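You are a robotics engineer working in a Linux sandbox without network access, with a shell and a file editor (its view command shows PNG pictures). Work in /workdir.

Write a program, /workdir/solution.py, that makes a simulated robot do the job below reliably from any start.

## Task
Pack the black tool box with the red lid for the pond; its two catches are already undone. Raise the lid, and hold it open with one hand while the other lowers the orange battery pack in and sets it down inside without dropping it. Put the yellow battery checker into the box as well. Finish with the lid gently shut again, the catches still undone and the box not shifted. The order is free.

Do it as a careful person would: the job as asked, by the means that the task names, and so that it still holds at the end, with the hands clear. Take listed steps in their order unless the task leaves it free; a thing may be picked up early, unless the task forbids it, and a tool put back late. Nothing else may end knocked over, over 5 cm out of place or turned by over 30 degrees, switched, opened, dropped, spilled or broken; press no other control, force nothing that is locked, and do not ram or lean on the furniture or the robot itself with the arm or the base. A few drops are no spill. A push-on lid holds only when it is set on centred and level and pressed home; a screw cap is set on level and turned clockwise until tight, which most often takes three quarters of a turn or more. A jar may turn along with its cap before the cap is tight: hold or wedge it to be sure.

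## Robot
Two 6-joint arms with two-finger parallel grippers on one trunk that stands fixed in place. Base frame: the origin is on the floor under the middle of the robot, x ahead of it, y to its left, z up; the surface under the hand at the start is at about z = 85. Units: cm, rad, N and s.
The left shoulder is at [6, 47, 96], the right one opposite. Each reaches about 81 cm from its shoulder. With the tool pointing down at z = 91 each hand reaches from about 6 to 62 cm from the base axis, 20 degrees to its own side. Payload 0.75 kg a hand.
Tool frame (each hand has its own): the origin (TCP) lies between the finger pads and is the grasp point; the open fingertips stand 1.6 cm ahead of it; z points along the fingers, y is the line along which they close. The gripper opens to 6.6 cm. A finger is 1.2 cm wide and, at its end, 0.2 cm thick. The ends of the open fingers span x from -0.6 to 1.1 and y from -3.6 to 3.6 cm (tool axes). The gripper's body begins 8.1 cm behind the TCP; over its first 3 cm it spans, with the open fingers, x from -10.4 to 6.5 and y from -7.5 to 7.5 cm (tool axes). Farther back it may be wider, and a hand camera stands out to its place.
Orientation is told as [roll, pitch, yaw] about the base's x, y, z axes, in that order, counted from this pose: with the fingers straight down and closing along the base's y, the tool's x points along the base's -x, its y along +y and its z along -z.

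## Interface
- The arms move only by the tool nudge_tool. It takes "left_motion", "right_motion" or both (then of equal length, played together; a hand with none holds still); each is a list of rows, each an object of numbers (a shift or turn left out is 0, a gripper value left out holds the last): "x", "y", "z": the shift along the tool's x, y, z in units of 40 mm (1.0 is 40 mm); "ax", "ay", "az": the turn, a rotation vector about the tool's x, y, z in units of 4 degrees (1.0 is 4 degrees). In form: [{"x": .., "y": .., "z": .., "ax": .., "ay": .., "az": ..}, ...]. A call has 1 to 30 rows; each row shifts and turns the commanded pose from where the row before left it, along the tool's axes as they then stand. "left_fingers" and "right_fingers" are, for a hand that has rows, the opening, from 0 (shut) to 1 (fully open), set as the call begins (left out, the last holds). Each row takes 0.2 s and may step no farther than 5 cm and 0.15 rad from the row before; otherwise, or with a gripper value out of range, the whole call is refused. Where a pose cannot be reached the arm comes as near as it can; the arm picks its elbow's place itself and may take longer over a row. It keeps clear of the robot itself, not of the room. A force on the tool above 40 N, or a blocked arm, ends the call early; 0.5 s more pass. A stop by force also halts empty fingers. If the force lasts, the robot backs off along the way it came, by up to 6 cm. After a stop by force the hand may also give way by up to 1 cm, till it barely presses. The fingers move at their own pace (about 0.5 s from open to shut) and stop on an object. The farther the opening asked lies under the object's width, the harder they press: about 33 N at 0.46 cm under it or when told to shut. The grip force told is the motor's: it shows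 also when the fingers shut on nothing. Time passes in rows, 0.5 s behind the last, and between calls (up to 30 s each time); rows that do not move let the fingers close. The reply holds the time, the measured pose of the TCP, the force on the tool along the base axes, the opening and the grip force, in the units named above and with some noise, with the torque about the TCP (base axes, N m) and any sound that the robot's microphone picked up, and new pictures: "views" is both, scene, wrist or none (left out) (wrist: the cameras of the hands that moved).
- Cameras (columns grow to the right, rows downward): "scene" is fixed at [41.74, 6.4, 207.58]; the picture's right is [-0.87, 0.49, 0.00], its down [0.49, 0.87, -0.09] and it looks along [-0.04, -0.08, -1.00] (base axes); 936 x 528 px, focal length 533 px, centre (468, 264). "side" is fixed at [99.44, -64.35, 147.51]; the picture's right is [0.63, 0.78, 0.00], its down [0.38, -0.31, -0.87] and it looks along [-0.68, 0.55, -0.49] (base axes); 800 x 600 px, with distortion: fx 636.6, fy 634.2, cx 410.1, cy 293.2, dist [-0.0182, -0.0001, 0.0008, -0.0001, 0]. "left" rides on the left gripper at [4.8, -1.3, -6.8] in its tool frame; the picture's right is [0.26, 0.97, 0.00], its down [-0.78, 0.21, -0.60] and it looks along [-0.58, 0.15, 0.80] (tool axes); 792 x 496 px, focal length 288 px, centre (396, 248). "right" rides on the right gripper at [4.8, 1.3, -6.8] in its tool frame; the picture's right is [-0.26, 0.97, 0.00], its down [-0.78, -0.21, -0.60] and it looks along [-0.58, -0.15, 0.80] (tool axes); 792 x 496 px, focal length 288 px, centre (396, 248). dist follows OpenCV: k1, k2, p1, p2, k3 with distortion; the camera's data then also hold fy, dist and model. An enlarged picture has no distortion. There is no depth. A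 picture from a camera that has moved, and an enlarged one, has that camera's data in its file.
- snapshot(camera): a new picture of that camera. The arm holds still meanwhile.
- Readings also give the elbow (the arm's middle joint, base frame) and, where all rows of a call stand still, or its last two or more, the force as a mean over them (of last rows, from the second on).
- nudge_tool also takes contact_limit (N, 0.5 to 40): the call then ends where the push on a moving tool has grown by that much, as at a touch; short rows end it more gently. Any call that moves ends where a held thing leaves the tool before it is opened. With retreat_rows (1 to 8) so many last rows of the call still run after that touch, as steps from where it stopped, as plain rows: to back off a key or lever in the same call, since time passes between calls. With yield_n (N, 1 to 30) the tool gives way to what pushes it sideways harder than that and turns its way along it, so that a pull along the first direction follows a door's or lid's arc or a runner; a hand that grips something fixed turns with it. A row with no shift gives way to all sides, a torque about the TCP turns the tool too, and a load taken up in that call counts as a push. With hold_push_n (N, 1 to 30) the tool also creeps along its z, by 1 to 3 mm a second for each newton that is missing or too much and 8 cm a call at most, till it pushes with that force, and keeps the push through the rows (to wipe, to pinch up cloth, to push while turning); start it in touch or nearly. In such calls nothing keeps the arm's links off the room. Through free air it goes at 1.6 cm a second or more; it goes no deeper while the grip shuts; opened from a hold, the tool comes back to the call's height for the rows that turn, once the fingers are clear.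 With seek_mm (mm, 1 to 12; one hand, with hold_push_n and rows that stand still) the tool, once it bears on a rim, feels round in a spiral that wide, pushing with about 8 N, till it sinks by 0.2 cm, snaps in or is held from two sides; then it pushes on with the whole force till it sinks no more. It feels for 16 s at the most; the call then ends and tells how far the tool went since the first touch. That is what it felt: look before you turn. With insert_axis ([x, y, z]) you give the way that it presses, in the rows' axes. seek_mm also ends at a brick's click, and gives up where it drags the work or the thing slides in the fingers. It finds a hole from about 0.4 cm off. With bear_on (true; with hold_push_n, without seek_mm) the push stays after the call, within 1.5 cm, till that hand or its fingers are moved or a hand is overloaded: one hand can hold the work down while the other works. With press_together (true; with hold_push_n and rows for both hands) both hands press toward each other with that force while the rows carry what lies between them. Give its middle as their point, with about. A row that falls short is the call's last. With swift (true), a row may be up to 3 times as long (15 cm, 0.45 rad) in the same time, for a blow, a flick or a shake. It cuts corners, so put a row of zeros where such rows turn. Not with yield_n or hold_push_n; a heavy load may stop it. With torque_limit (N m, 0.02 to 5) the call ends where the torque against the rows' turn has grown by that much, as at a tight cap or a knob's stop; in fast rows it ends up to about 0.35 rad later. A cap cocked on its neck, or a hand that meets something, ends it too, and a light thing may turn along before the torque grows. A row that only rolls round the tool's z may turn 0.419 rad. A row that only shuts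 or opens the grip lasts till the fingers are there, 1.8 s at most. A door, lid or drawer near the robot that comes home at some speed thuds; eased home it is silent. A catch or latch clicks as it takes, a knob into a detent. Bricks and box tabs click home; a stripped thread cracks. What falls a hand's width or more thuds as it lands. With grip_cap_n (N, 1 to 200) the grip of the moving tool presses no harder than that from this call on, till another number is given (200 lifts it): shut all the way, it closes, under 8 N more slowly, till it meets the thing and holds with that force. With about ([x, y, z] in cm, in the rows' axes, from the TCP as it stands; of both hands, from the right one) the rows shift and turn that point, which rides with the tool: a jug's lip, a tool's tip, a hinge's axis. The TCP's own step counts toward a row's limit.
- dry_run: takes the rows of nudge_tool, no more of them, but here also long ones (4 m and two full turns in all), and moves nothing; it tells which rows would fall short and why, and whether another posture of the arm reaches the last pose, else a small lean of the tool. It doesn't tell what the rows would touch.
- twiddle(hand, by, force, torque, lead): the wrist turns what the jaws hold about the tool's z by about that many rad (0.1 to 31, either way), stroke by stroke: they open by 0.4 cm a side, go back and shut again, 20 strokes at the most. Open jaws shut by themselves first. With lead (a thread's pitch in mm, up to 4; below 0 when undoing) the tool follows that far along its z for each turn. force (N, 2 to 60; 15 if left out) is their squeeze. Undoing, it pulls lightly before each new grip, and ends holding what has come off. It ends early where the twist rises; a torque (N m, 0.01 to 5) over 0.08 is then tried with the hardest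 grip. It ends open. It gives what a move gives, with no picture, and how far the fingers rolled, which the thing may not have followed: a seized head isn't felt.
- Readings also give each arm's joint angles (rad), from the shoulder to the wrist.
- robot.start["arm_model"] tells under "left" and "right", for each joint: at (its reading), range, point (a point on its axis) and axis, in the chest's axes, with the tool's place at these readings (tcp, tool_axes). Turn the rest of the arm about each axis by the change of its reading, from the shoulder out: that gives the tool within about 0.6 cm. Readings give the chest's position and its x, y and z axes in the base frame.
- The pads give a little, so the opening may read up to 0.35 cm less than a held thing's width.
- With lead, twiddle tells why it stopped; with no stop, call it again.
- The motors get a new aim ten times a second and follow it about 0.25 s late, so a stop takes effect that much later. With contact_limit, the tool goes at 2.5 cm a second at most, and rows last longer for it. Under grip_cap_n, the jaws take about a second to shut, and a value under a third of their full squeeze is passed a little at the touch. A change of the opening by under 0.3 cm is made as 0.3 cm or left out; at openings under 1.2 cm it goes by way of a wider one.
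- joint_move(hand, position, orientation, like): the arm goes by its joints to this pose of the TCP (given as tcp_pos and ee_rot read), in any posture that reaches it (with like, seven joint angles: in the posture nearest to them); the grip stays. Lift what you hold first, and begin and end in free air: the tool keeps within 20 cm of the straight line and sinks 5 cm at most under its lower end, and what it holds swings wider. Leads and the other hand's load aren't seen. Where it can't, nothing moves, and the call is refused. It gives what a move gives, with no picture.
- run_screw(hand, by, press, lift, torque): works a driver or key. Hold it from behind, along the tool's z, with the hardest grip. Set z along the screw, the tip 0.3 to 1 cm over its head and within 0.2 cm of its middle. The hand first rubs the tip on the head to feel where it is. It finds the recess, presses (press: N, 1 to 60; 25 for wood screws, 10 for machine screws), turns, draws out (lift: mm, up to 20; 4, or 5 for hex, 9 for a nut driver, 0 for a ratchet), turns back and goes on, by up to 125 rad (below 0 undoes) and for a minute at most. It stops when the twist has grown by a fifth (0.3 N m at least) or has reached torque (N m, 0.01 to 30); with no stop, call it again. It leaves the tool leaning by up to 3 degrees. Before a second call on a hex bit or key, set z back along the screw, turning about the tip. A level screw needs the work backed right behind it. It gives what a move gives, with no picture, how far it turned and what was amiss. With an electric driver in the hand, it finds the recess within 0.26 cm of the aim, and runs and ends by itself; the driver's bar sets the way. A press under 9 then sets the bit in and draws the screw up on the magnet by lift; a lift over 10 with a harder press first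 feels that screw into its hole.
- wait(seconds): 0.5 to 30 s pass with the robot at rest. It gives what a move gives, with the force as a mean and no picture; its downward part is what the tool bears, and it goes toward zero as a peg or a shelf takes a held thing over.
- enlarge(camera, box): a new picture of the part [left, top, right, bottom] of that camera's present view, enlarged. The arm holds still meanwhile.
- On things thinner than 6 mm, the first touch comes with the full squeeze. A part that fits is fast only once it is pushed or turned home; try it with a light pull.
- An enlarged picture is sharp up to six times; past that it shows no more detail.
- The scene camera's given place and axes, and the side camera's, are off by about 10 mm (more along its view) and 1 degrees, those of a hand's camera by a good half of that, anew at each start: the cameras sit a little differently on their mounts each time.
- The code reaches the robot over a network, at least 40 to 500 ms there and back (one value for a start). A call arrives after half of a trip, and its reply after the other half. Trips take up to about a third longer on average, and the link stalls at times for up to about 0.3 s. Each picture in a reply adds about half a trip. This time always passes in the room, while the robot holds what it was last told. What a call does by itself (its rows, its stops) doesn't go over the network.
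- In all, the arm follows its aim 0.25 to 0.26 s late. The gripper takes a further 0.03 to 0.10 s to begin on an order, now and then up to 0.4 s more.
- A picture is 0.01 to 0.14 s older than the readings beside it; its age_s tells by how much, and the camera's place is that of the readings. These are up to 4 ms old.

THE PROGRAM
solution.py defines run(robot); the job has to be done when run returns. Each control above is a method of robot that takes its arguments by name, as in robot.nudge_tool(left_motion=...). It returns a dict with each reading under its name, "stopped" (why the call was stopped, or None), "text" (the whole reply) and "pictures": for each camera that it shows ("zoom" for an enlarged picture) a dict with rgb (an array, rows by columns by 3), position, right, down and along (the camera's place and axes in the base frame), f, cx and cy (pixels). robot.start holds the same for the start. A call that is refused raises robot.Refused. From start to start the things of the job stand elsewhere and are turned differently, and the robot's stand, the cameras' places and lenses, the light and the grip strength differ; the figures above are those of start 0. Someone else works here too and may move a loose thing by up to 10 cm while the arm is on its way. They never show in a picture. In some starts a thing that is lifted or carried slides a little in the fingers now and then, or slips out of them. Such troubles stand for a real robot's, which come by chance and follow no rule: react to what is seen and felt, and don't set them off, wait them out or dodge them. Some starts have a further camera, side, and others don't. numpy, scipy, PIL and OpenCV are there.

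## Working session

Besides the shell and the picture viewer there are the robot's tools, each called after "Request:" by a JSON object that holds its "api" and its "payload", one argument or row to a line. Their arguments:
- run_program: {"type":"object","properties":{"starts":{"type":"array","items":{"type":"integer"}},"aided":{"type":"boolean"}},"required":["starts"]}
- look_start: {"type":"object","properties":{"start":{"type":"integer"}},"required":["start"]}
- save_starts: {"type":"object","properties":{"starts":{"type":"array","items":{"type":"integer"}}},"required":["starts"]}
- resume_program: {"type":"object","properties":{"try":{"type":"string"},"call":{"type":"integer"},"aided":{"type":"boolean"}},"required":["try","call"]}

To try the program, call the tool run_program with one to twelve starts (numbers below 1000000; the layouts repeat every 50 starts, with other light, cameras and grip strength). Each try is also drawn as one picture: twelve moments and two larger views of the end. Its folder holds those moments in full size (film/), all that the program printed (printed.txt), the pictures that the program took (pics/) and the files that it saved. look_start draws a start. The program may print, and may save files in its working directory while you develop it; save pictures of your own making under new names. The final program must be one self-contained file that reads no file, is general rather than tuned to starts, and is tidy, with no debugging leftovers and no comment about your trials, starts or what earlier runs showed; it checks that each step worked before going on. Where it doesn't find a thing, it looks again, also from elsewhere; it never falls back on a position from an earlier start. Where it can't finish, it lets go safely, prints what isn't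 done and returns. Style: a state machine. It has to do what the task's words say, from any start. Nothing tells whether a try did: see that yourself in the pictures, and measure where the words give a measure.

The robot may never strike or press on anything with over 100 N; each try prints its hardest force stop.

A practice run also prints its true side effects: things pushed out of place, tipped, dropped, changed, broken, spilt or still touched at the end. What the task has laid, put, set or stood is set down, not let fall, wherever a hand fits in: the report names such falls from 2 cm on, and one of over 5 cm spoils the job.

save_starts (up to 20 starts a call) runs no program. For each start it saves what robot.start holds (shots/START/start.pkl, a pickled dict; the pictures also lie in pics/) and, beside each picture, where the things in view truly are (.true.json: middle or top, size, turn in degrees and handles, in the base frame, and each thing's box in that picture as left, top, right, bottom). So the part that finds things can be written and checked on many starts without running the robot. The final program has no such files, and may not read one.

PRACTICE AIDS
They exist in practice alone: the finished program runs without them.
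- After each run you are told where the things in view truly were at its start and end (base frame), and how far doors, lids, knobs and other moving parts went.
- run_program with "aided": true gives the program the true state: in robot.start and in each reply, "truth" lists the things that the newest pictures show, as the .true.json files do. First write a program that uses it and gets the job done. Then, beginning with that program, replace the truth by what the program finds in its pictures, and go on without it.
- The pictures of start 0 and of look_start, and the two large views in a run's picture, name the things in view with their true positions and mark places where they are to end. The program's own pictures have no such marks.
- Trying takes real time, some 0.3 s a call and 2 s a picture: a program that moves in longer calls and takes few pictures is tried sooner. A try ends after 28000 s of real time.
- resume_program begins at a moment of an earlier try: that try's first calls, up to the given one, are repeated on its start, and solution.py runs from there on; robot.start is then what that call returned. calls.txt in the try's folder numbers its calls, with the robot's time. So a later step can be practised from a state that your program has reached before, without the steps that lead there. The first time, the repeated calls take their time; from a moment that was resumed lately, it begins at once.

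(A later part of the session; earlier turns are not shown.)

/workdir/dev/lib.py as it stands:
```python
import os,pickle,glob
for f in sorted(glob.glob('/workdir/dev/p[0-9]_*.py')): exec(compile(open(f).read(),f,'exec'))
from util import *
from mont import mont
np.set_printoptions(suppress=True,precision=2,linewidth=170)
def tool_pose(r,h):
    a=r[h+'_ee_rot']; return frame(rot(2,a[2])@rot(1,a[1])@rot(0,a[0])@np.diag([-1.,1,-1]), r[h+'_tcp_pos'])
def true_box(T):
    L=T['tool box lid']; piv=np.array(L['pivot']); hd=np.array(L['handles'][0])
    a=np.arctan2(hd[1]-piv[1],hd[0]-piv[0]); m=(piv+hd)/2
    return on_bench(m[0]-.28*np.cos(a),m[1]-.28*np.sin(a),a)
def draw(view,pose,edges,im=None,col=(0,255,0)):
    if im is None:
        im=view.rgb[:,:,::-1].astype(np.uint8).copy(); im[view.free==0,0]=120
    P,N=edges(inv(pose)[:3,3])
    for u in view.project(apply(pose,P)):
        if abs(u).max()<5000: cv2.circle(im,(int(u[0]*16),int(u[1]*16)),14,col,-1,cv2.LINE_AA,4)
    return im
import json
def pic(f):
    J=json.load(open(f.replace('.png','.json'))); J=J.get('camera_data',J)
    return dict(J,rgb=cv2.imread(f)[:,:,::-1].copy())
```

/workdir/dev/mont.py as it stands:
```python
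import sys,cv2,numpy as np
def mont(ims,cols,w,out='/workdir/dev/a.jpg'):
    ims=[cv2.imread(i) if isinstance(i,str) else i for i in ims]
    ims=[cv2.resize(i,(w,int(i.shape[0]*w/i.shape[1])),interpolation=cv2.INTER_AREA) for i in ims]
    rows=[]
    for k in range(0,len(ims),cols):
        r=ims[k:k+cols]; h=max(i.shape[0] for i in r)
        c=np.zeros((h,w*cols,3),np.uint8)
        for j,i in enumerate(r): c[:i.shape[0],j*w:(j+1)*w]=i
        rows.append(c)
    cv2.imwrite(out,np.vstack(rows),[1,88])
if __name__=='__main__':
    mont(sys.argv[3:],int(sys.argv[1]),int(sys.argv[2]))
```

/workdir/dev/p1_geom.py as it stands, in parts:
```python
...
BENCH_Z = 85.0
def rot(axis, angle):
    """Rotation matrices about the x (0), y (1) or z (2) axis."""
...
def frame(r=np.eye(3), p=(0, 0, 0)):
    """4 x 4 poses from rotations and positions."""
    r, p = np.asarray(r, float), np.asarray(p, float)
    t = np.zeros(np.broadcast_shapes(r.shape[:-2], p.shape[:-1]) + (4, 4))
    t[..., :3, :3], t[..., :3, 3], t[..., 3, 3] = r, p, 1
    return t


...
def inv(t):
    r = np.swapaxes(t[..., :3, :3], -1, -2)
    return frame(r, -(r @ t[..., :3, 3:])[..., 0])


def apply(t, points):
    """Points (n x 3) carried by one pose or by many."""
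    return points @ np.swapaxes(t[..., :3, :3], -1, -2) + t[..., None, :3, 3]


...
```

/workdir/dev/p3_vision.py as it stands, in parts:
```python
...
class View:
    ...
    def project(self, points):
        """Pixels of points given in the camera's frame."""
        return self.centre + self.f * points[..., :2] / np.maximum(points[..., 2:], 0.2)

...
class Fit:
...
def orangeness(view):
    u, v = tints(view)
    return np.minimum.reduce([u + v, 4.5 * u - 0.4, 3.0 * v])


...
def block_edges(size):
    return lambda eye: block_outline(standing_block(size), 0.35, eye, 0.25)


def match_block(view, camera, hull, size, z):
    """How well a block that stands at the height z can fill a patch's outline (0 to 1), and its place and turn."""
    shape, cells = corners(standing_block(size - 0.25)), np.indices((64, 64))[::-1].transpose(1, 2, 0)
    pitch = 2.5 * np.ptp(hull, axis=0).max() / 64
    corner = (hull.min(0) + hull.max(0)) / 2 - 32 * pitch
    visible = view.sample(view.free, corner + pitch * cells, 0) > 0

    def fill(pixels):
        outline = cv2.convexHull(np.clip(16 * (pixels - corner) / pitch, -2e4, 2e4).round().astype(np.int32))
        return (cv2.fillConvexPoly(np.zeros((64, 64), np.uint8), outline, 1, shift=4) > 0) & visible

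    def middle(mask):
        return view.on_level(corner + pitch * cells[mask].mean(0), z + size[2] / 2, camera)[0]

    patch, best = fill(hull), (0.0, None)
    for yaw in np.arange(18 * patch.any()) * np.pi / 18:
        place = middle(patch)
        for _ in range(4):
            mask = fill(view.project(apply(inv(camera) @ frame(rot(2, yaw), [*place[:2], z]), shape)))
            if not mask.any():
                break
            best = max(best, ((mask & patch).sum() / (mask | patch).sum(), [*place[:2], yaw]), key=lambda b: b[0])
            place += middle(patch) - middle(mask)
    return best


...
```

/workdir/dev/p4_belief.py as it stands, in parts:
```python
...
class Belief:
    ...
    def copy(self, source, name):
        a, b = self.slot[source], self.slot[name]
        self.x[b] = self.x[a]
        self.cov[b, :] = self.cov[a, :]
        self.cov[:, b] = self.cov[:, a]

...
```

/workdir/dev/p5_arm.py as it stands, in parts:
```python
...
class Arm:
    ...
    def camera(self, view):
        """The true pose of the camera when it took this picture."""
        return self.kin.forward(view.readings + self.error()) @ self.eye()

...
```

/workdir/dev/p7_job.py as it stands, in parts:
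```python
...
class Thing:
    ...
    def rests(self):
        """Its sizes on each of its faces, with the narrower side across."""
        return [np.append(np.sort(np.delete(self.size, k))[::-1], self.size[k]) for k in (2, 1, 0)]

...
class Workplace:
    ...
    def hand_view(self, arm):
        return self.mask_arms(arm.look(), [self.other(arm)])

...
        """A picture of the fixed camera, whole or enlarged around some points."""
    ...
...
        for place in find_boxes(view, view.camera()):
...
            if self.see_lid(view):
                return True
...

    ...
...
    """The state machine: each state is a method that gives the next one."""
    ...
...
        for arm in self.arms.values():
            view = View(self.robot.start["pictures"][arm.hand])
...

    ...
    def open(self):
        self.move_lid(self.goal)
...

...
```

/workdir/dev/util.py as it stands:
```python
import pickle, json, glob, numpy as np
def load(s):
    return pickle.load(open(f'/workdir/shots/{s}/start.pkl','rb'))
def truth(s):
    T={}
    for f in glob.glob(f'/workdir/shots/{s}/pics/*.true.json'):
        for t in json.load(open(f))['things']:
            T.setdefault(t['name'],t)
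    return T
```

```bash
        view = copy.copy(view)
        if level < RIM:
            view.cover_block(inv(view.camera()) @ self.belief.place("lid"), LID)
            for wall in UPPER_WALLS:
                view.cover_block(inv(view.camera()) @ self.belief.place("box"), wall)
        return view

    def hand_view(self, arm):
        return self.mask_arms(arm.look(), [self.other(arm)])

    def scene_view(self, around=None):
        """A picture of the fixed camera, whole or enlarged around some points."""
        if around is None:
            view = View(self.robot.snapshot(camera="scene")["pictures"]["scene"])
        else:
            whole = View(self.robot.start["pictures"]["scene"])
            pixels = whole.project(apply(inv(whole.pose @ twist(self.belief["scene"])), around))
            window = np.clip([pixels.min(0) - 20, pixels.max(0) + 20], 0, whole.free.shape[::-1])
            view = View(self.robot.enlarge(camera="scene", box=[int(c) for c in window.ravel()])["pictures"]["zoom"])
        view.camera = lambda: view.pose @ twist(self.belief["scene"])
        return self.mask_arms(view, self.arms.values())

    def hand_views(self, clues=()):
        """Pictures by the free hands: from where they are, of the clues, then of one part of the bench after another."""
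        for arm in self.free_arms():
            yield self.hand_view(arm)
        bench = [np.array([x, side * y, BENCH_Z]) for x, y in ((42, 30), (42, 0), (25, 20), (42, 60), (62, 25))
                 for side in (1, -1)]
        for k, point in enumerate([*clues, *bench]):
            for arm in sorted(self.free_arms(), key=lambda a: -a.side * point[1])[:1]:
                for q in plan_looks(arm, self.room(arm), point, 28, 48, 2 if k < len(clues) else 1):
                    self.travel(arm, q, margin=7)
                    yield self.hand_view(arm)

    def see_lid(self, view):
        """Measure the lid's pose in a picture; gives the number of edge points that agree."""
        fit = self.belief.observe(view, redness(view), lid_edges,
                                  lambda: inv(view.camera()) @ self.belief.place("lid"), 0.03, 0.4)
        return fit.good * fit.count

    def see_lid_from_above(self):
        return self.see_lid(self.scene_view(apply(self.belief.place("lid"), corners(LID))))

    def front_of(self, view):
        return frontness(view, inv(view.camera()) @ self.belief.place("box"))

    def find_shut_box(self, view):
        for place in find_boxes(view, view.camera()):
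            self.belief.restart("box", place, [2, 2, 0.05])
            self.belief["box"][2] += np.pi * (self.front_of(view) < 0)
            if self.see_lid(view):
                return True
        return False

    def find_lid(self, view):
        """Find the lid again after a mishap: in the hand that holds it, or else shut or wide open."""
        belief, results = self.belief, []
        before = belief.x.copy(), belief.cov.copy()
        hold = self.hold
        for state in [self.ways.state_near(hold, self.arms[hold.hand].q)] if hold else [self.ways.shut, self.ways.wide]:
            for spread in (1.0, 3.0):
                belief.loosen("box", spread * np.array([1, 1, 0.05]))
                belief.restart("lid", ANGLES[self.ways.parts(state)[1]], [0.08 if hold else 0.005])
                results.append((self.see_lid(view), state, belief.x, belief.cov))
                belief.x, belief.cov = before[0].copy(), before[1].copy()
        count, *best = max(results, key=lambda result: result[0])
        if count:
            self.lid_state, belief.x, belief.cov = best
        return count > 0

    def spot(self, thing, view, least=0.6):
        """Look for a thing anywhere in a picture: on the bench, and on the shut lid or in the open box."""
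        image, camera, best = thing.tint(view), view.camera(), (least,)
        inner = LID_TOP if self.belief["lid"][0] < 0.1 else FLOOR
        views = {level: self.mask_box(view, level) for level in (0.0, inner)}
        for threshold in (0.42, 0.55, 0.7, 0.85, 1.0):
            for hull, area in blobs((image > threshold) & (view.free > 0), 3, 3):
                point = apply(inv(self.belief.place("box")), view.on_level(hull.mean(0), BENCH_Z + inner + 2, camera))[0]
                level = inner if (np.abs(point[:2]) < [HALF_DEPTH, HALF_LENGTH]).all() else 0.0
                point = view.on_level(hull.mean(0), BENCH_Z + level + 2, camera)
                depth = max(apply(inv(camera), point)[0, 2], 1)
                reach = min(np.linalg.norm(point - arm.kin.shoulder) for arm in self.arms.values())
                if not 5 < area * (depth / view.f) ** 2 < 150 or reach > 80:
                    continue
                strength = np.percentile(view.sample(image, 0.8 * hull + 0.2 * hull.mean(0)), 75)
                for k, size in enumerate(thing.rests()):
                    match, place = match_block(views[level], camera, hull, size, BENCH_Z + level)
                    match -= 0.06 * (k > 0) + 0.5 * max(0, 0.85 - strength)
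                    best = max(best, (match, place, size, level, depth), key=lambda b: b[0])
        if len(best) > 1:
            _, place, thing.size, thing.level, depth = best
            self.belief.restart(thing.name, place, [0.6 + 0.01 * depth] * 2 + [0.15])
        return len(best) > 1

    def see_thing(self, thing, view):
        """Find a thing in a picture and measure its pose; if that fails, what was known of it stays."""
        before = self.belief.x.copy(), self.belief.cov.copy(), thing.size, thing.level
        if self.spot(thing, view) and self.belief.observe(
                self.mask_box(view, thing.level), thing.tint(view), block_edges(thing.size),
                lambda: inv(view.camera()) @ thing.pose, 0.1, 0.6).good:
            return True
        self.belief.x, self.belief.cov, thing.size, thing.level = before
        return False

    def see_load(self, thing):
        """Check that the thing is still between the fingers, and measure how it sits there."""
        arm = thing.carrier
        if not thing.fills(arm):
            raise Trouble(f"the {thing.name} has slipped")
        view = arm.look()
        self.belief.loosen(thing.name, [0.5, 0.5, 0.15])
        self.belief.observe(view, thing.tint(view), block_edges(thing.size),
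                            lambda: inv(thing.grasp @ arm.eye()), 0.1, 0.5, 15)
        arm.load = thing.balls(inv(thing.grasp))

    # ---- the lid

    def pinches(self, hold):
        return abs(self.arms[hold.hand].width - hold.thickness) < 0.42

    def pinch(self, hold):
        """Bring a free hand to the lid and close it there."""
        arm = self.arms[hold.hand]

        def target(back):
            return self.belief.place("lid") @ hold.grip @ shift(z=-back)

        q = arm.kin.inverse(target(STANDOFF), hold.bend)
        self.travel(arm, q, hold.opening)
        arm.settle(q, 0.4)
        if not self.see_lid_from_above() + self.see_lid(self.hand_view(arm)):
            raise Trouble("the lid isn't where it was")
        arm.glide(target(2.0), within=0.25)
        self.see_lid(self.hand_view(arm))
        self.box_touched = True
        arm.glide(target(0), 0.7)
        arm.grip(0)
        if not self.pinches(hold):
            raise Trouble(f"the {arm.hand} hand missed the lid's {hold.part}")

    def unpinch(self, hold):
        arm = self.arms[hold.hand]
        arm.trail = [arm.pose @ shift(z=-STANDOFF)]
        arm.grip(hold.opening)
        arm.retreat()
        self.belief.loosen("box", [0.3, 0.3, 0.01])
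        self.belief.loosen("lid", [0.02])
        self.see_lid_from_above()

    def turn_lid(self, hold, angle):
        """Turn the held lid to an angle, drawing the box back to where it first stood, and look at the result."""
        arm, belief = self.arms[hold.hand], self.belief
        first, box = belief["lid"][0], belief.place("box")
        grip = inv(belief.place("lid")) @ arm.pose
        count = int(abs(angle - first) / 0.18) + 1
        for parts in np.linspace(0, 1, 4 * count + 1)[1:].reshape(count, 4):
            boxes = np.array([blend(box, belief.place("origin"), part) for part in parts])
            angles = first + parts * (angle - first)
            path = arm.angles_for(boxes @ lid_swing(angles) @ grip)
            arm.follow(path, 0.5 if angles[-1] < 0.1 else 1.3)
            arm.catch_up(path[-1], 0.7)
            if not self.pinches(hold):
                raise Trouble("the lid slipped away")
        arm.settle(path[-1], 0.2, 2)
        belief["box"][:] = belief["origin"]
        belief["lid"][0] = angle
        belief.loosen("box", [0.4, 0.4, 0.015])
        belief.loosen("lid", [0.03])
        if not self.see_lid_from_above():
            raise Trouble("the lid hasn't followed the hand")

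    def swing(self, hold, angle):
        """Turn the held lid to an angle in stages, with the other arm out of its way."""
        self.park(self.other(self.arms[hold.hand]))
        stages = int(np.ceil(abs(angle - self.belief["lid"][0]) / 0.45 - 0.1))
        for to in np.linspace(self.belief["lid"][0], angle, stages + 1)[1:]:
            self.turn_lid(hold, to)
        tries, place_within, angle_within = (3, 0.5, 0.012) if angle == 0 else (1, 1.0, 0.06)
        for _ in range(tries):
            if self.box_error() > place_within or abs(self.belief["lid"][0] - angle) > angle_within:
                self.turn_lid(hold, angle)

    def move_lid(self, goal):
        """Take the lid to a state of the graph."""
        busy = next((arm.hand for arm in self.arms.values() if arm.load is not None), None)
        states = self.ways.way(self.lid_state, goal, busy)
        for state, after in zip(states, states[1:] + [None]):
            old, (new, k) = self.hold, self.ways.parts(state)
            if new is not old and new is not None:
                self.pinch(new)
            self.lid_state = state
            if new is not old and old is not None:
                self.unpinch(old)
            last = after is None or self.ways.parts(after)[0] is not new
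            if new is old and new is not None and last and (k == 0 or abs(self.belief["lid"][0] - ANGLES[k]) > 0.07):
                self.swing(new, ANGLES[k])

    # ---- the things

    def pick(self, arm, thing, tilt):
        """Take a thing up, with the tool tilted about the line along which it closes.
        Gives false, with the hand drawn back, if the thing turns out to have been moved."""
        def grasp():
            return plan_picks(arm.kin, self.room(arm, thing), thing.pose, thing.size, np.array([tilt]))[0][0]

        tool, size = grasp(), thing.size
        self.travel(arm, arm.kin.inverse(tool @ BACK[-1]), FULL_OPENING)
        for back in BACK[-2::-1]:
            thing.clues, before = [thing.pose[:3, 3]], thing.pose
            thing.found = self.see_thing(thing, self.hand_view(arm))
            if not thing.found or gap(before, thing.pose)[0] > 2 or (size != thing.size).any():
                arm.retreat()
                return False
            turn = wrap(yaw_of(thing.pose) - yaw_of(before), np.pi)
            if abs(turn) > 0.3:
                arm.retreat()
                return False
            tool = frame(rot(2, yaw_of(before) + turn), thing.pose[:3, 3]) @ inv(before) @ tool
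            arm.glide(tool @ back, 1.5)
        self.hand_view(arm)
        arm.grip(0)
        if not thing.fills(arm):
            thing.found = False
            raise Trouble(f"the {thing.name} isn't between the fingers")
        thing.carrier, thing.tilt, thing.taken_at = arm, tilt, (arm.pose, thing.level)
        self.belief.restart(thing.name, [0, 0, 0], [0.2, 0.2, 0.02])
        arm.load, arm.trail = thing.balls(inv(thing.grasp)), [shift(z=8) @ arm.pose]
        arm.retreat()
        self.see_load(thing)
        return True

    def set_down(self, thing, way, level):
        """Take a thing along the tool's way, lower it till it bears on the level, let go and come back."""
        arm, q = thing.carrier, thing.carrier.kin.inverse(way[0])
        self.travel(arm, q)
        arm.settle(q, 0.4)
        for tool in way[1:-1]:
            arm.glide(tool, 1.2, 0.4)
        self.see_load(thing)
        foot = apply(way[-1] @ inv(thing.grasp), corners(standing_block(thing.size)))[::2, 2]
        tool = shift(z=BENCH_Z + level - (foot.min() + foot.mean()) / 2) @ way[-1]
        arm.glide(shift(z=1.2) @ tool, 0.8, 0.25)
        arm.follow(arm.angles_for(shift(z=np.linspace(0.8, -0.8, 5)) @ tool), 0.5, pause=1)
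        arm.trail.append(shift(z=1.2) @ tool)
        thing.leave()
        thing.level = level
        arm.grip(min(FULL_OPENING, thing.size[1] + 2.0))
        arm.retreat()

    def set_down_at(self, thing, tool, level):
        self.set_down(thing, shift(z=np.array([8, 3, 0])) @ tool @ thing.slide, level)


class Job(Workplace):
    """The state machine: each state is a method that gives the next one."""

    PATIENCE = 10

    def __init__(self, robot):
        super().__init__(robot)
        self.thing = self.placer = self.goal = None
        self.setbacks = 0

    def run(self):
        state = self.calibrate
        while state:
            try:
                state = state()
            except (Trouble, self.robot.Refused) as trouble:
                state = self.setback(trouble, self.recover)

    def setback(self, reason, state):
        """Go on with this state after something went wrong, unless that has happened too often."""
        print(f"Setback: {reason}")
        self.setbacks += 1
        return state if self.setbacks <= self.PATIENCE else self.give_up

    def calibrate(self):
        """Measure how the hands' cameras sit, by the fingers that they see."""
        for arm in self.arms.values():
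            view = View(self.robot.start["pictures"][arm.hand])
            self.belief.observe(view, darkness(view), finger_edges(arm.width), lambda: inv(arm.eye()), 0.5, 0.6)
        return self.survey

    def survey(self):
        """Find the box and measure it with both hands' cameras, which also measures the arms' errors."""
        belief, above = self.belief, self.scene_view()
        if not self.find_shut_box(above) and not any(self.find_shut_box(view) for view in self.hand_views()):
            raise Trouble("the box isn't found")
        self.see_lid_from_above()
        bodies = [apply(belief.place("box"), corners(span(-11, 11, -21, 21, 0, 19)))]
        for thing in (t for t in self.things if not t.carrier):
            if self.spot(thing, above, 0.45):
                thing.clues = [thing.pose[:3, 3]]
                bodies.append(apply(thing.pose, corners(span(-5.5, 5.5, -4, 4, 0, 6))))
        self.clutter = clutter_map(above, above.camera(), bodies)
        front, top = self.front_of(above), belief.place("box")[:3, 3] + [0, 0, LID_TOP]
        for arm in self.arms.values():
            for q in plan_looks(arm, self.room(arm), top, 24, 40, 3):
                self.travel(arm, q, margin=7)
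                view = self.hand_view(arm)
                if self.see_lid(view):
                    front += self.front_of(view)
            self.park(arm)
        belief["box"][2] += np.pi * (front < 0)
        belief.copy("box", "origin")
        self.ways = LidWays(self.arms, belief.place("box"))
        self.lid_state = self.ways.shut
        return self.choose

    def find(self):
        """Find a thing with the hands' cameras, led by what the fixed camera shows."""
        thing = self.thing
        if self.spot(thing, self.scene_view(), 0.45):
            thing.clues = [thing.pose[:3, 3], *thing.clues[:1]]
        thing.found = any(self.see_thing(thing, view) for view in self.hand_views(thing.clues))
        if thing.found:
            return self.choose
        if self.hold is not None:
            self.move_lid(self.ways.shut)
        else:
            thing.lost = True
        return self.setback(f"the {thing.name} isn't found", self.choose)

    def fetcher(self, thing):
        return thing.carrier or min(self.arms.values(), key=lambda arm: np.linalg.norm(thing.pose[:3, 3] - arm.kin.shoulder))

    def stowing(self, thing, placer):
        """The cost of the cheapest state of the lid in which this arm can stow the thing, and that state."""
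        ways, best = self.ways, (np.inf, None)
        if thing.carrier is placer:
            costs = ways.costs_from(self.lid_state, placer.hand)[0]
        elif self.fetcher(thing) is placer and thing.level < RIM:
            costs = ways.costs_from(self.lid_state)[0]
        else:
            costs = ways.costs_from(ways.shut, placer.hand)[0] + 3
        costs = costs + 0.5 * ways.costs_from(ways.shut)[0]
        packed = [t.balls() for t in self.things if t.packed]
        for k in (16, 18, 20):
            states = [i * len(ANGLES) + k for i, hold in enumerate(ways.holds) if hold.hand != placer.hand]
            states = [state for state in states if np.isfinite(costs[state])]
            if not states:
                continue
            way, _, room_left = plan_stow(placer.kin, Room(self.belief.place("origin"), ANGLES[k], packed), thing.size)
            centres, radii = hand_balls(placer.kin, placer.kin.inverse(way), FULL_OPENING)
            for state in states:
                hold = ways.parts(state)[0]
                least = min(room_left, ball_gaps(centres, radii, hold.centres[0, k], hold.radii).min() - 1)
                cost = costs[state] + 0.3 * hold.strain[k] + 2 * max(0, 2.4 - least) ** 2
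                if least > 0 and cost < best[0]:
                    best = (cost, state)
        return best

    def choose(self):
        """Settle which thing comes next, which arm stows it and how the other holds the lid."""
        left = [t for t in self.things if not t.packed and not t.lost]
        self.thing = next((t for t in left if not t.found), None)
        if self.thing:
            return self.find
        if not left:
            return self.shut
        plans = []
        for thing in [t for t in left if t.carrier or t.level > RIM][:1] or left:
            placer = self.fetcher(thing)
            cost, goal = self.stowing(thing, placer)
            if cost > 5 and (rival := self.stowing(thing, self.other(placer)))[0] < cost:
                (cost, goal), placer = rival, self.other(placer)
            at_hand = placer is self.fetcher(thing) or (thing.level > RIM and not thing.carrier)
            plans.append((at_hand, cost, len(plans), thing, placer, goal))
        at_hand, _, _, self.thing, self.placer, self.goal = min(plans)
        if self.goal is None and self.thing.carrier:
            return self.put_back
        if self.goal is None:
            self.thing.lost = True
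            return self.setback(f"no way to stow the {self.thing.name}", self.choose)
        if not at_hand:
            return self.pass_over
        return self.fetch if self.thing.level > RIM and not self.thing.carrier else self.open

    def open_room(self):
        """The room as the placer will meet it when it stows."""
        hold, k = self.ways.parts(self.goal)
        balls = [t.balls() for t in self.things if t.packed] + [(hold.centres[0, k], hold.radii)]
        return Room(self.belief.place("origin"), ANGLES[k], balls)

    def pass_over(self):
        """Set the thing on the shut lid, where the arm that is to stow it can reach it."""
        thing, giver = self.thing, self.other(self.placer)
        self.move_lid(self.ways.shut)
        self.park(self.placer)
        tilts, worth = np.array([thing.tilt]), 9.0
        if not thing.carrier:
            tilts, worth = TILTS, plan_picks(giver.kin, self.room(giver, thing), thing.pose, thing.size)[1]
        tool, tilt = plan_pass(giver.kin, self.placer.kin, Room(self.belief.place("box"), 0.0), thing.size, tilts, worth,
                               plan_stow(self.placer.kin, self.open_room(), thing.size)[1])
        if not thing.carrier and not self.pick(giver, thing, tilt):
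            return self.setback(f"the {thing.name} isn't where it was", self.choose)
        self.box_touched = True
        self.set_down_at(thing, tool, LID_TOP)
        thing.found = self.see_thing(thing, self.hand_view(giver))
        self.park(giver)
        return self.choose

    def open(self):
        self.move_lid(self.goal)
        return self.stow if self.thing.carrier else self.fetch

    def fetch(self):
        """Take the thing up with a grasp that will also get it down into the box."""
        arm, thing = self.placer, self.thing
        worth = plan_picks(arm.kin, self.room(arm, thing), thing.pose, thing.size)[1]
        _, tilt, room_left = plan_stow(arm.kin, self.open_room(), thing.size, TILTS, worth)
        if room_left < -0.5:
            thing.packed = thing.level == FLOOR
            thing.lost = not thing.packed
            return self.setback(f"no way to take the {thing.name} up", self.choose)
        if not self.pick(arm, thing, tilt):
            return self.setback(f"the {thing.name} isn't where it was", self.choose)
        return self.stow if self.lid_state == self.goal else self.open

    def stow(self):
        """Lower the thing into the box while the other hand holds the lid, and see that it stands there."""
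        arm, thing = self.placer, self.thing
        self.see_load(thing)
        if not self.pinches(self.hold):
            raise Trouble("the lid slipped away")
        way, _, room_left = plan_stow(arm.kin, self.room(arm), thing.size, np.array([thing.tilt]), 9.0, thing.slide)
        if room_left < -0.5:
            return self.setback(f"the {thing.name} sits badly in the hand", self.put_back)
        self.set_down(thing, way[::-1], FLOOR)
        views = itertools.chain(self.hand_views(thing.clues), [self.scene_view()])
        thing.found = any(self.see_thing(thing, view) for view in views)
        thing.packed = thing.found and thing.level == FLOOR
        return self.choose if thing.packed else self.setback(f"the {thing.name} isn't seen in the box", self.choose)

    def put_back(self):
        self.set_down_at(self.thing, *self.thing.taken_at)
        return self.choose

    def shut(self):
        """Lower the lid, take the hands away, and see that the box is shut and stands where it stood."""
        self.move_lid(self.ways.shut)
        for arm in self.arms.values():
            self.park(arm)
        self.belief.loosen("box", [0.3, 0.3, 0.01])
        if not self.see_lid_from_above():
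            raise Trouble("the shut lid isn't seen")
        if self.box_error() > 1.5 or self.belief["lid"][0] > 0.05:
            self.move_lid(self.ways.least_raised())
            return self.setback("the box isn't shut in its place", self.shut)
        return self.report

    def recover(self):
        """See what the hands still hold, draw them back and find the lid again."""
        for thing in self.things:
            if thing.carrier and not thing.fills(thing.carrier):
                thing.leave()
                thing.found = False
        if self.hold is not None and not self.pinches(self.hold):
            arm = self.arms[self.hold.hand]
            arm.trail, self.lid_state = [arm.pose @ shift(z=-STANDOFF)], None
        for arm in self.free_arms():
            arm.grip(max(arm.width + 2.0, 3.6))
        for arm in self.arms.values():
            if not self.holds_lid(arm):
                arm.retreat()
        if self.box_touched and not self.find_lid(self.scene_view()):
            if not any(self.find_lid(view) for view in self.hand_views([self.belief.place("box")[:3, 3]])):
                raise Trouble("the lid isn't found")
        for arm in self.free_arms():
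            self.park(arm)
        return self.choose if self.box_touched else self.survey

    def give_up(self):
        """Set down what is carried, shut the lid and take the hands away, as far as each can be done."""
        steps = [lambda thing=t: self.set_down_at(thing, *thing.taken_at) for t in self.things if t.carrier]
        if self.lid_state is not None:
            steps.append(lambda: self.move_lid(self.ways.shut))
        steps.append(lambda: self.hold and self.unpinch(self.hold))
        steps += [lambda arm=a: self.park(arm) for a in self.arms.values()]
        for step in steps:
            try:
                step()
            except (Trouble, self.robot.Refused) as trouble:
                print(f"Setback: {trouble}")
        return self.report

    def report(self):
        missing = [f"the {t.name} isn't in the box" for t in self.things if not t.packed]
        if self.ways is not None and self.lid_state != self.ways.shut:
            missing.append("the lid isn't shut")
        if self.ways is not None and self.box_error() > 1.5:
            missing.append(f"the box has shifted by {self.box_error():.1f} cm")
        print("Not done: " + "; ".join(missing) if missing else "The box is packed and shut.")


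def run(robot):
    Job(robot).run()
E
python3 - <<'E'
s=open('/workdir/dev/p1_geom.py').read()
s=s.replace("import copy\n","import copy\nimport itertools\n")
open('/workdir/dev/p1_geom.py','w').write(s)
s=open('/workdir/dev/p6_plan.py').read()
s=s.replace('''    def way(self, start, goal''','''    def least_raised(self):
        """The state with the lid just off the box that is easiest to get to."""
        return self.costs_from(self.shut)[0][2:self.shut:len(ANGLES)].argmin() * len(ANGLES) + 2

    def way(self, start, goal''')
open('/workdir/dev/p6_plan.py','w').write(s)

s=open('/workdir/dev/debug.py').read()
a=s.index("traced(Job,'survey'"); b=s.index("def run(robot)")
s=s[:a]+'''traced(Job,'survey',lambda j,r:f"box {j.belief['box']} "+(f"true {Spy.box(SPY.T)}" if SPY.T else '')+' off '+' '.join(str(np.degrees(a.error()).round(1)) for a in j.arms.values()))
traced(Job,'choose',lambda j,r:f"{r.__name__} "+(f"{j.thing.name} {j.placer.hand} {hs(j.ways.parts(j.goal)[0])} {j.ways.parts(j.goal)[1]*5}" if r.__name__ in ('open','fetch','pass_over') else ''))
traced(Workplace,'pinch',lambda j,r,h:f"{hs(h)} w {j.arms[h.hand].width} err {untwist(inv(j.belief.place('lid')@h.grip)@j.arms[h.hand].pose)[3:]}")
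traced(Workplace,'unpinch',lambda j,r,h:hs(h)+' '+bel(j))
traced(Workplace,'turn_lid',lambda j,r,h,a:f"{hs(h)} {np.degrees(a):.0f} w {j.arms[h.hand].width} {bel(j)}")
traced(Workplace,'pick',lambda j,r,a,t,tilt:f"{r} {a.hand} tilt {np.degrees(tilt):.0f} w {a.width} {th(t)}")
traced(Thing,'leave',lambda t,r:f"z {ZL[-1]:.2f} {th(t)}")
traced(Workplace,'see_thing',lambda j,r,t,v:f"{r} h{t.size[2]} L{t.level} {th(t)}")
traced(Workplace,'see_load',lambda j,r,t:f"{j.belief[t.name][:2]} {np.degrees(j.belief[t.name][2]):.0f} true tilt {SPY.T.get(NAMES[t.name],{}).get('tilt')}")
traced(Job,'setback',lambda j,r,w,s:f"{w} -> {r.__name__}")
traced(Job,'recover',lambda j,r:f"{r.__name__} state {j.lid_state} {bel(j)}")
traced(Job,'shut',lambda j,r:bel(j))
ZL=[]
_leave=Thing.leave
def leave(t):
    ZL.append((t.carrier.pose@inv(t.grasp))[2,3]); _leave(t)
Thing.leave=leave
_stow=plan_stow
def plan_stow(*a,**k):
    r=_stow(*a,**k); log('      stow plan',round(np.degrees(a[1].angle)),'tilt',round(np.degrees(r[1])),'gap',round(r[2],2),(inv(a[1].box)@r[0][0])[:2,3]); return r
'''+s[b:]
open('/workdir/dev/debug.py','w').write(s)
E
cat > build.sh <<'E'
#!/bin/bash
cd /workdir/dev
if [ "$1" = final ]; then cat p[1-7]_*.py > ../solution.py; else cat p[1-7]_*.py debug.py > ../solution.py; fi
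python3 -m py_compile ../solution.py; rm -rf ../__pycache__
E
chmod +x build.sh; ./build.sh
cat > c6.py <<'E'
from lib import *
import types,time
for s in range(40):
    st=load(s); T=truth(s)
    j=Job(types.SimpleNamespace(start=st,snapshot=lambda camera:st)); v=j.scene_view()
    j.calibrate(); j.find_shut_box(v); o=f'{s}:'
    for t,n,hand in zip(j.things,('radio battery pack','battery checker'),('right','left')):
        m=j.spot(t,v,0.45)
        e=np.linalg.norm(j.belief[t.name][:2]-T[n]['centre'][:2])
        o+=f" {int(m)} e{e:.1f} h{t.size[2]}"
        for h in ('left','right'):
            if j.see_thing(t,j.hand_view(j.arms[h])):
                e=np.linalg.norm(j.belief[t.name][:2]-T[n]['centre'][:2])
                o+=f" {h[0]}:e{e:.1f} y{np.degrees(wrap(j.belief[t.name][2]-np.radians(T[n]['yaw']),np.pi)):.0f} h{t.size[2]}"
        o+=';'
    print(o,end='\n' if s%2 else '   |   ')
E
time python3 c6.py
```

```text
0: 1 e0.6 h5.1 r:e0.9 y-5 h5.1; 1 e2.2 h2.4;   |   1: 1 e2.7 h5.1; 1 e2.9 h2.4 l:e1.2 y4 h2.4;
2: 1 e0.5 h5.1 l:e77.5 y10 h5.1 r:e1.0 y4 h5.1; 1 e0.4 h2.4 l:e0.7 y3 h2.4;   |   3: 1 e2.1 h5.1; 1 e2.8 h2.4;
4: 1 e3.0 h5.1 r:e1.2 y-4 h5.1; 1 e4.3 h2.4 l:e0.7 y4 h2.4;   |   5: 1 e1.0 h5.1 r:e0.5 y3 h5.1; 1 e1.3 h2.4 l:e3.6 y1 h2.4;
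6: 1 e2.5 h5.1 r:e1.3 y3 h5.1; 1 e2.5 h2.4 l:e3.3 y1 h2.4;   |   7: 1 e0.6 h5.1; 1 e0.2 h2.4;
8: 1 e1.4 h5.1 r:e2.9 y1 h5.1; 1 e1.6 h2.4 l:e2.0 y6 h2.4;   |   9: 1 e2.4 h5.1; 1 e2.6 h2.4 l:e0.9 y-1 h2.4;
10: 1 e3.3 h5.1; 1 e2.5 h2.4 l:e3.7 y1 h2.4;   |   11: 1 e0.5 h5.1 r:e1.6 y25 h5.1; 1 e0.6 h2.4 l:e0.7 y2 h2.4;
12: 1 e0.4 h5.1 r:e1.8 y-0 h5.1; 1 e2.8 h2.4 l:e1.9 y3 h2.4;   |   13: 1 e2.9 h5.1 r:e3.0 y4 h5.1; 1 e2.5 h2.4 l:e2.6 y3 h2.4;
14: 1 e2.8 h5.1 l:e61.0 y-79 h5.1 r:e1.1 y1 h5.1; 1 e2.9 h2.4 l:e3.1 y-2 h2.4;   |   15: 1 e1.4 h5.1 r:e1.9 y5 h5.1; 1 e0.9 h2.4;
16: 1 e0.5 h5.1 r:e1.2 y2 h5.1; 1 e0.2 h2.4 l:e2.0 y7 h2.4;   |   17: 1 e0.5 h5.1 r:e1.4 y6 h5.1; 1 e0.2 h2.4;
18: 1 e1.4 h5.1 r:e1.2 y-1 h5.1; 1 e0.6 h2.4;   |   19: 1 e1.6 h5.1 r:e2.3 y-3 h5.1; 1 e2.6 h2.4 l:e1.4 y-6 h2.4;
20: 1 e3.0 h5.1 r:e1.7 y-1 h5.1; 1 e3.8 h2.4 l:e2.4 y4 h2.4;   |   21: 1 e1.2 h5.1 r:e0.8 y-2 h5.1; 1 e1.5 h2.4 l:e1.6 y8 h2.4;
22: 1 e1.2 h5.1 r:e0.8 y-2 h5.1; 1 e1.1 h2.4 l:e1.8 y3 h2.4;   |   23: 1 e1.4 h5.1 r:e1.4 y8 h5.1; 1 e2.0 h2.4;
24: 1 e1.4 h5.1; 1 e3.0 h2.4 l:e2.6 y1 h2.4;   |   25: 0 e48.7 h5.1 r:e4.7 y4 h5.1; 1 e1.9 h2.4;
26: 1 e2.0 h5.1; 1 e1.2 h2.4 l:e2.6 y2 h2.4;   |   27: 1 e1.7 h5.1 r:e0.6 y1 h5.1; 1 e1.7 h2.4 l:e2.3 y2 h2.4;
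28: 1 e1.6 h5.1 r:e1.0 y-9 h5.1; 1 e1.1 h2.4;   |   29: 1 e2.1 h5.1 l:e47.0 y67 h5.1; 1 e1.7 h2.4 l:e2.0 y2 h2.4;
30: 1 e2.3 h5.1 r:e1.2 y1 h5.1; 1 e2.0 h2.4;   |   31: 1 e1.3 h5.1 r:e1.2 y7 h5.1; 1 e1.3 h2.4 l:e0.9 y-6 h2.4;
32: 1 e1.7 h5.1 r:e1.7 y-0 h5.1; 1 e1.7 h2.4 l:e0.6 y-2 h2.4;   |   33: 1 e2.1 h5.1 r:e1.5 y-0 h5.1; 1 e1.3 h2.4 l:e0.3 y-3 h2.4;
34: 1 e3.2 h5.1 r:e2.1 y3 h5.1; 1 e2.7 h2.4 l:e2.7 y3 h2.4;   |   35: 1 e4.1 h5.1; 1 e3.2 h2.4 l:e1.6 y2 h2.4;
36: 1 e1.4 h5.1; 1 e1.1 h2.4 l:e0.3 y-1 h2.4;   |   37: 1 e3.1 h5.1 r:e1.7 y0 h5.1; 1 e3.6 h2.4 l:e2.0 y1 h2.4;
38: 1 e3.1 h5.1 r:e0.2 y-1 h5.1; 1 e2.9 h2.4 l:e1.4 y-0 h2.4;   |   39: 1 e0.8 h5.1 r:e3.9 y-0 h5.1; 1 e0.8 h2.4 l:e1.7 y-1 h2.4;
real	1m3.099s
user	1m20.806s
sys	0m0.783s
```

```bash
cd /workdir/dev; cat > c9.py <<'E'
from lib import *
import types,time
ims=[]
for s,k,h in [(2,0,'left'),(14,0,'left'),(29,0,'left'),(0,1,'left'),(3,1,'left'),(7,1,'left'),(1,0,'right'),(3,0,'right'),(9,0,'right')]:
    st=load(s); T=truth(s)
    j=Job(types.SimpleNamespace(start=st,snapshot=lambda camera:st)); v=j.scene_view()
    j.calibrate(); j.find_shut_box(v); t=j.things[k]; v=j.hand_view(j.arms[h])
    ok=j.spot(t,v)
    im=draw(v,inv(v.camera())@t.pose,block_edges(t.size)) if ok else v.rgb[:,:,::-1].astype(np.uint8).copy()
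    cv2.putText(im,f'{s} {t.name} {ok}',(5,25),0,.8,(0,255,255),2); ims.append(im)
mont(ims,3,528)
E
python3 c9.py
```

```text
(no output)
```

View /workdir/dev/a.jpg

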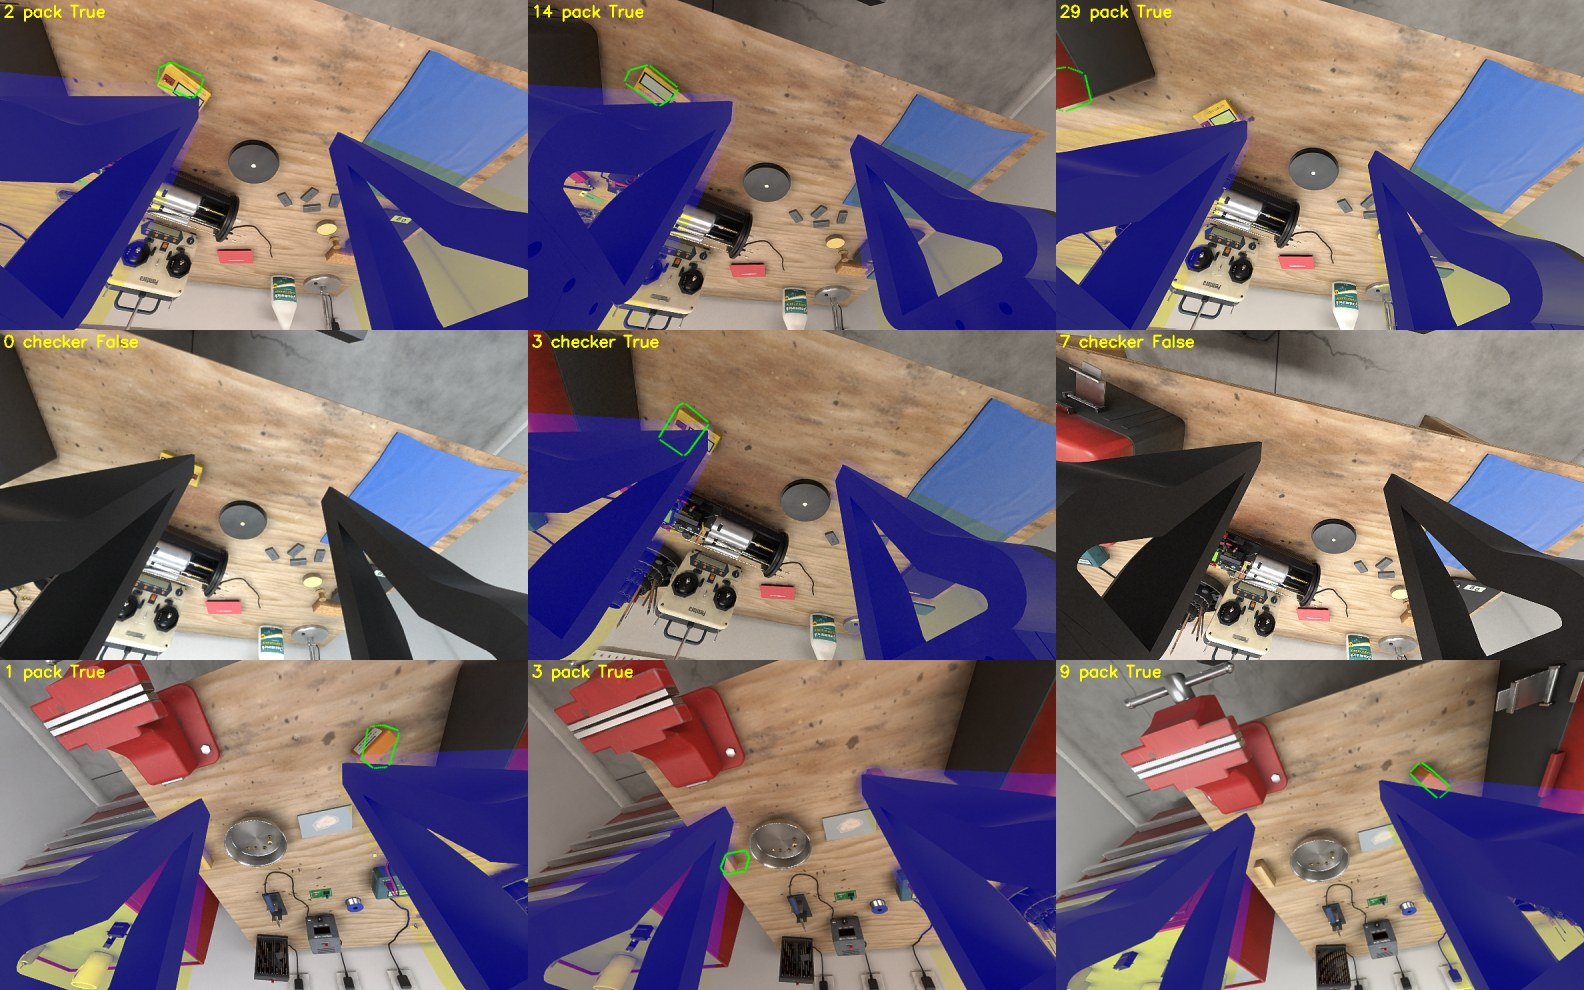

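```bash
cd /workdir/dev; python3 - <<'E'
s=open('p3_vision.py').read()
s=s.replace("np.minimum.reduce([u + v, 4.5 * u - 0.4, 3.0 * v])","np.minimum.reduce([u + v, 6 * u - 1.9 * v, 5 * v - 1.6 * u])")
s=s.replace('''        return (cv2.fillConvexPoly(np.zeros((64, 64), np.uint8), outline, 1, shift=4) > 0) & visible
''','''        return cv2.fillConvexPoly(np.zeros((64, 64), np.uint8), outline, 1, shift=4) > 0
''')
s=s.replace("patch, best = fill(hull), (0.0, None)","patch, best = fill(hull) & visible, (0.0, None)")
s=s.replace('''            mask = fill(view.project(apply(inv(camera) @ frame(rot(2, yaw), [*place[:2], z]), shape)))
            if not mask.any():
                break
            best = max(best, ((mask & patch).sum() / (mask | patch).sum(), [*place[:2], yaw]), key=lambda b: b[0])
''','''            whole = fill(view.project(apply(inv(camera) @ frame(rot(2, yaw), [*place[:2], z]), shape)))
            mask = whole & visible
            if not mask.any():
                break
            match = (mask & patch).sum() / ((mask | patch).sum() + 0.3 * (whole & ~visible).sum())
            best = max(best, (match, [*place[:2], yaw]), key=lambda b: b[0])
''')
open('p3_vision.py','w').write(s)
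s=open('p7_job.py').read()
s=s.replace('''                for k, size in enumerate(thing.rests()):
                    match, place = match_block(views[level], camera, hull, size, BENCH_Z + level)
                    match -= 0.06 * (k > 0) + 0.5 * max(0, 0.85 - strength)
''','''                away = min([np.linalg.norm(point - clue) for clue in thing.clues], default=0)
                for k, size in enumerate(thing.rests()):
                    match, place = match_block(views[level], camera, hull, size, BENCH_Z + level)
                    match -= 0.06 * (k > 0) + 0.6 * max(0, 0.85 - strength) + np.clip(0.005 * (away - 10), 0, 0.1)
''')
s=s.replace("lambda: inv(view.camera()) @ thing.pose, 0.1, 0.6).good","lambda: inv(view.camera()) @ thing.pose, 0.1, 0.6, 40).good")
open('p7_job.py','w').write(s)
E
time python3 c6.py; ./build.sh
```

```text
0: 1 e0.6 h5.1 r:e1.0 y-5 h5.1; 1 e2.2 h2.4;   |   1: 1 e2.7 h5.1; 1 e2.9 h2.4 l:e1.2 y4 h2.4;
2: 1 e0.5 h5.1 r:e1.0 y4 h5.1; 1 e0.4 h2.4 l:e0.3 y1 h2.4;   |   3: 1 e2.1 h5.1; 1 e2.8 h2.4;
4: 1 e3.0 h5.1 r:e1.2 y-4 h5.1; 1 e4.3 h2.4;   |   5: 1 e1.0 h5.1 r:e0.5 y3 h5.1; 1 e1.3 h2.4 l:e3.5 y1 h2.4;
6: 1 e2.5 h5.1 r:e1.4 y2 h5.1; 1 e2.5 h2.4 l:e3.3 y1 h2.4;   |   7: 1 e0.7 h5.1; 1 e0.2 h2.4;
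8: 1 e1.4 h5.1 r:e2.9 y1 h5.1; 1 e1.6 h2.4 l:e2.0 y6 h2.4;   |   9: 1 e2.4 h5.1; 1 e2.6 h2.4 l:e0.9 y-1 h2.4;
10: 1 e3.3 h5.1; 1 e2.5 h2.4 l:e3.7 y1 h2.4;   |   11: 1 e0.5 h5.1; 1 e0.6 h2.4 l:e0.7 y2 h2.4;
12: 1 e0.4 h5.1 r:e1.8 y-0 h5.1; 1 e2.8 h2.4 l:e1.9 y3 h2.4;   |   13: 1 e2.9 h5.1 r:e2.7 y2 h5.1; 1 e2.5 h2.4 l:e2.6 y3 h2.4;
14: 1 e2.8 h5.1 r:e1.1 y1 h5.1; 1 e2.9 h2.4 l:e2.1 y-1 h2.4;   |   15: 1 e1.5 h5.1; 1 e0.9 h2.4;
16: 1 e0.5 h5.1 r:e1.2 y2 h5.1; 1 e0.4 h5.2;   |   17: 1 e0.5 h5.1; 1 e0.2 h2.4;
18: 1 e1.4 h5.1 r:e1.0 y-1 h5.1; 1 e0.6 h2.4;   |   19: 1 e1.6 h5.1 r:e2.3 y-4 h5.1; 1 e2.6 h2.4 l:e1.4 y-6 h2.4;
20: 1 e2.9 h5.1 r:e1.7 y-1 h5.1; 1 e3.8 h2.4 l:e2.4 y4 h2.4;   |   21: 1 e1.2 h5.1 r:e0.8 y-2 h5.1; 1 e1.5 h2.4 l:e1.6 y8 h2.4;
22: 1 e1.2 h5.1 r:e0.7 y-2 h5.1; 1 e1.1 h2.4 l:e1.8 y3 h2.4;   |   23: 1 e1.4 h5.1; 1 e2.0 h2.4;
24: 1 e1.4 h5.1; 1 e3.0 h2.4;   |   25: 0 e48.7 h5.1; 1 e1.9 h2.4;
26: 1 e2.0 h5.1; 1 e1.2 h2.4 l:e2.6 y2 h2.4;   |   27: 1 e1.7 h5.1 r:e0.8 y0 h5.1; 1 e1.7 h2.4 l:e2.3 y2 h2.4;
28: 1 e1.6 h5.1; 1 e1.1 h2.4;   |   29: 1 e2.1 h5.1; 1 e1.7 h2.4 l:e2.1 y2 h2.4;
30: 1 e2.3 h5.1 r:e1.2 y1 h5.1; 1 e2.0 h2.4;   |   31: 1 e1.3 h5.1 r:e1.2 y7 h5.1; 1 e1.3 h2.4 l:e0.9 y-6 h2.4;
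32: 1 e1.4 h5.1 r:e1.7 y-0 h5.1; 1 e1.5 h2.4 l:e0.6 y-2 h2.4;   |   33: 1 e2.1 h5.1; 1 e1.3 h2.4 l:e0.3 y-3 h2.4;
34: 1 e3.2 h5.1; 1 e2.7 h2.4 l:e2.7 y3 h2.4;   |   35: 1 e4.1 h5.1; 1 e3.2 h2.4 l:e1.6 y2 h2.4;
36: 1 e1.4 h5.1; 1 e1.1 h2.4;   |   37: 1 e3.1 h5.1 r:e1.7 y0 h5.1; 1 e3.6 h2.4 l:e2.0 y1 h2.4;
38: 1 e3.1 h5.1 r:e0.2 y-1 h5.1; 1 e2.9 h2.4 l:e1.4 y-0 h2.4;   |   39: 1 e28.1 h5.1; 1 e0.8 h2.4 l:e1.7 y-1 h2.4;
real	1m5.652s
user	1m23.427s
sys	0m0.739s
```

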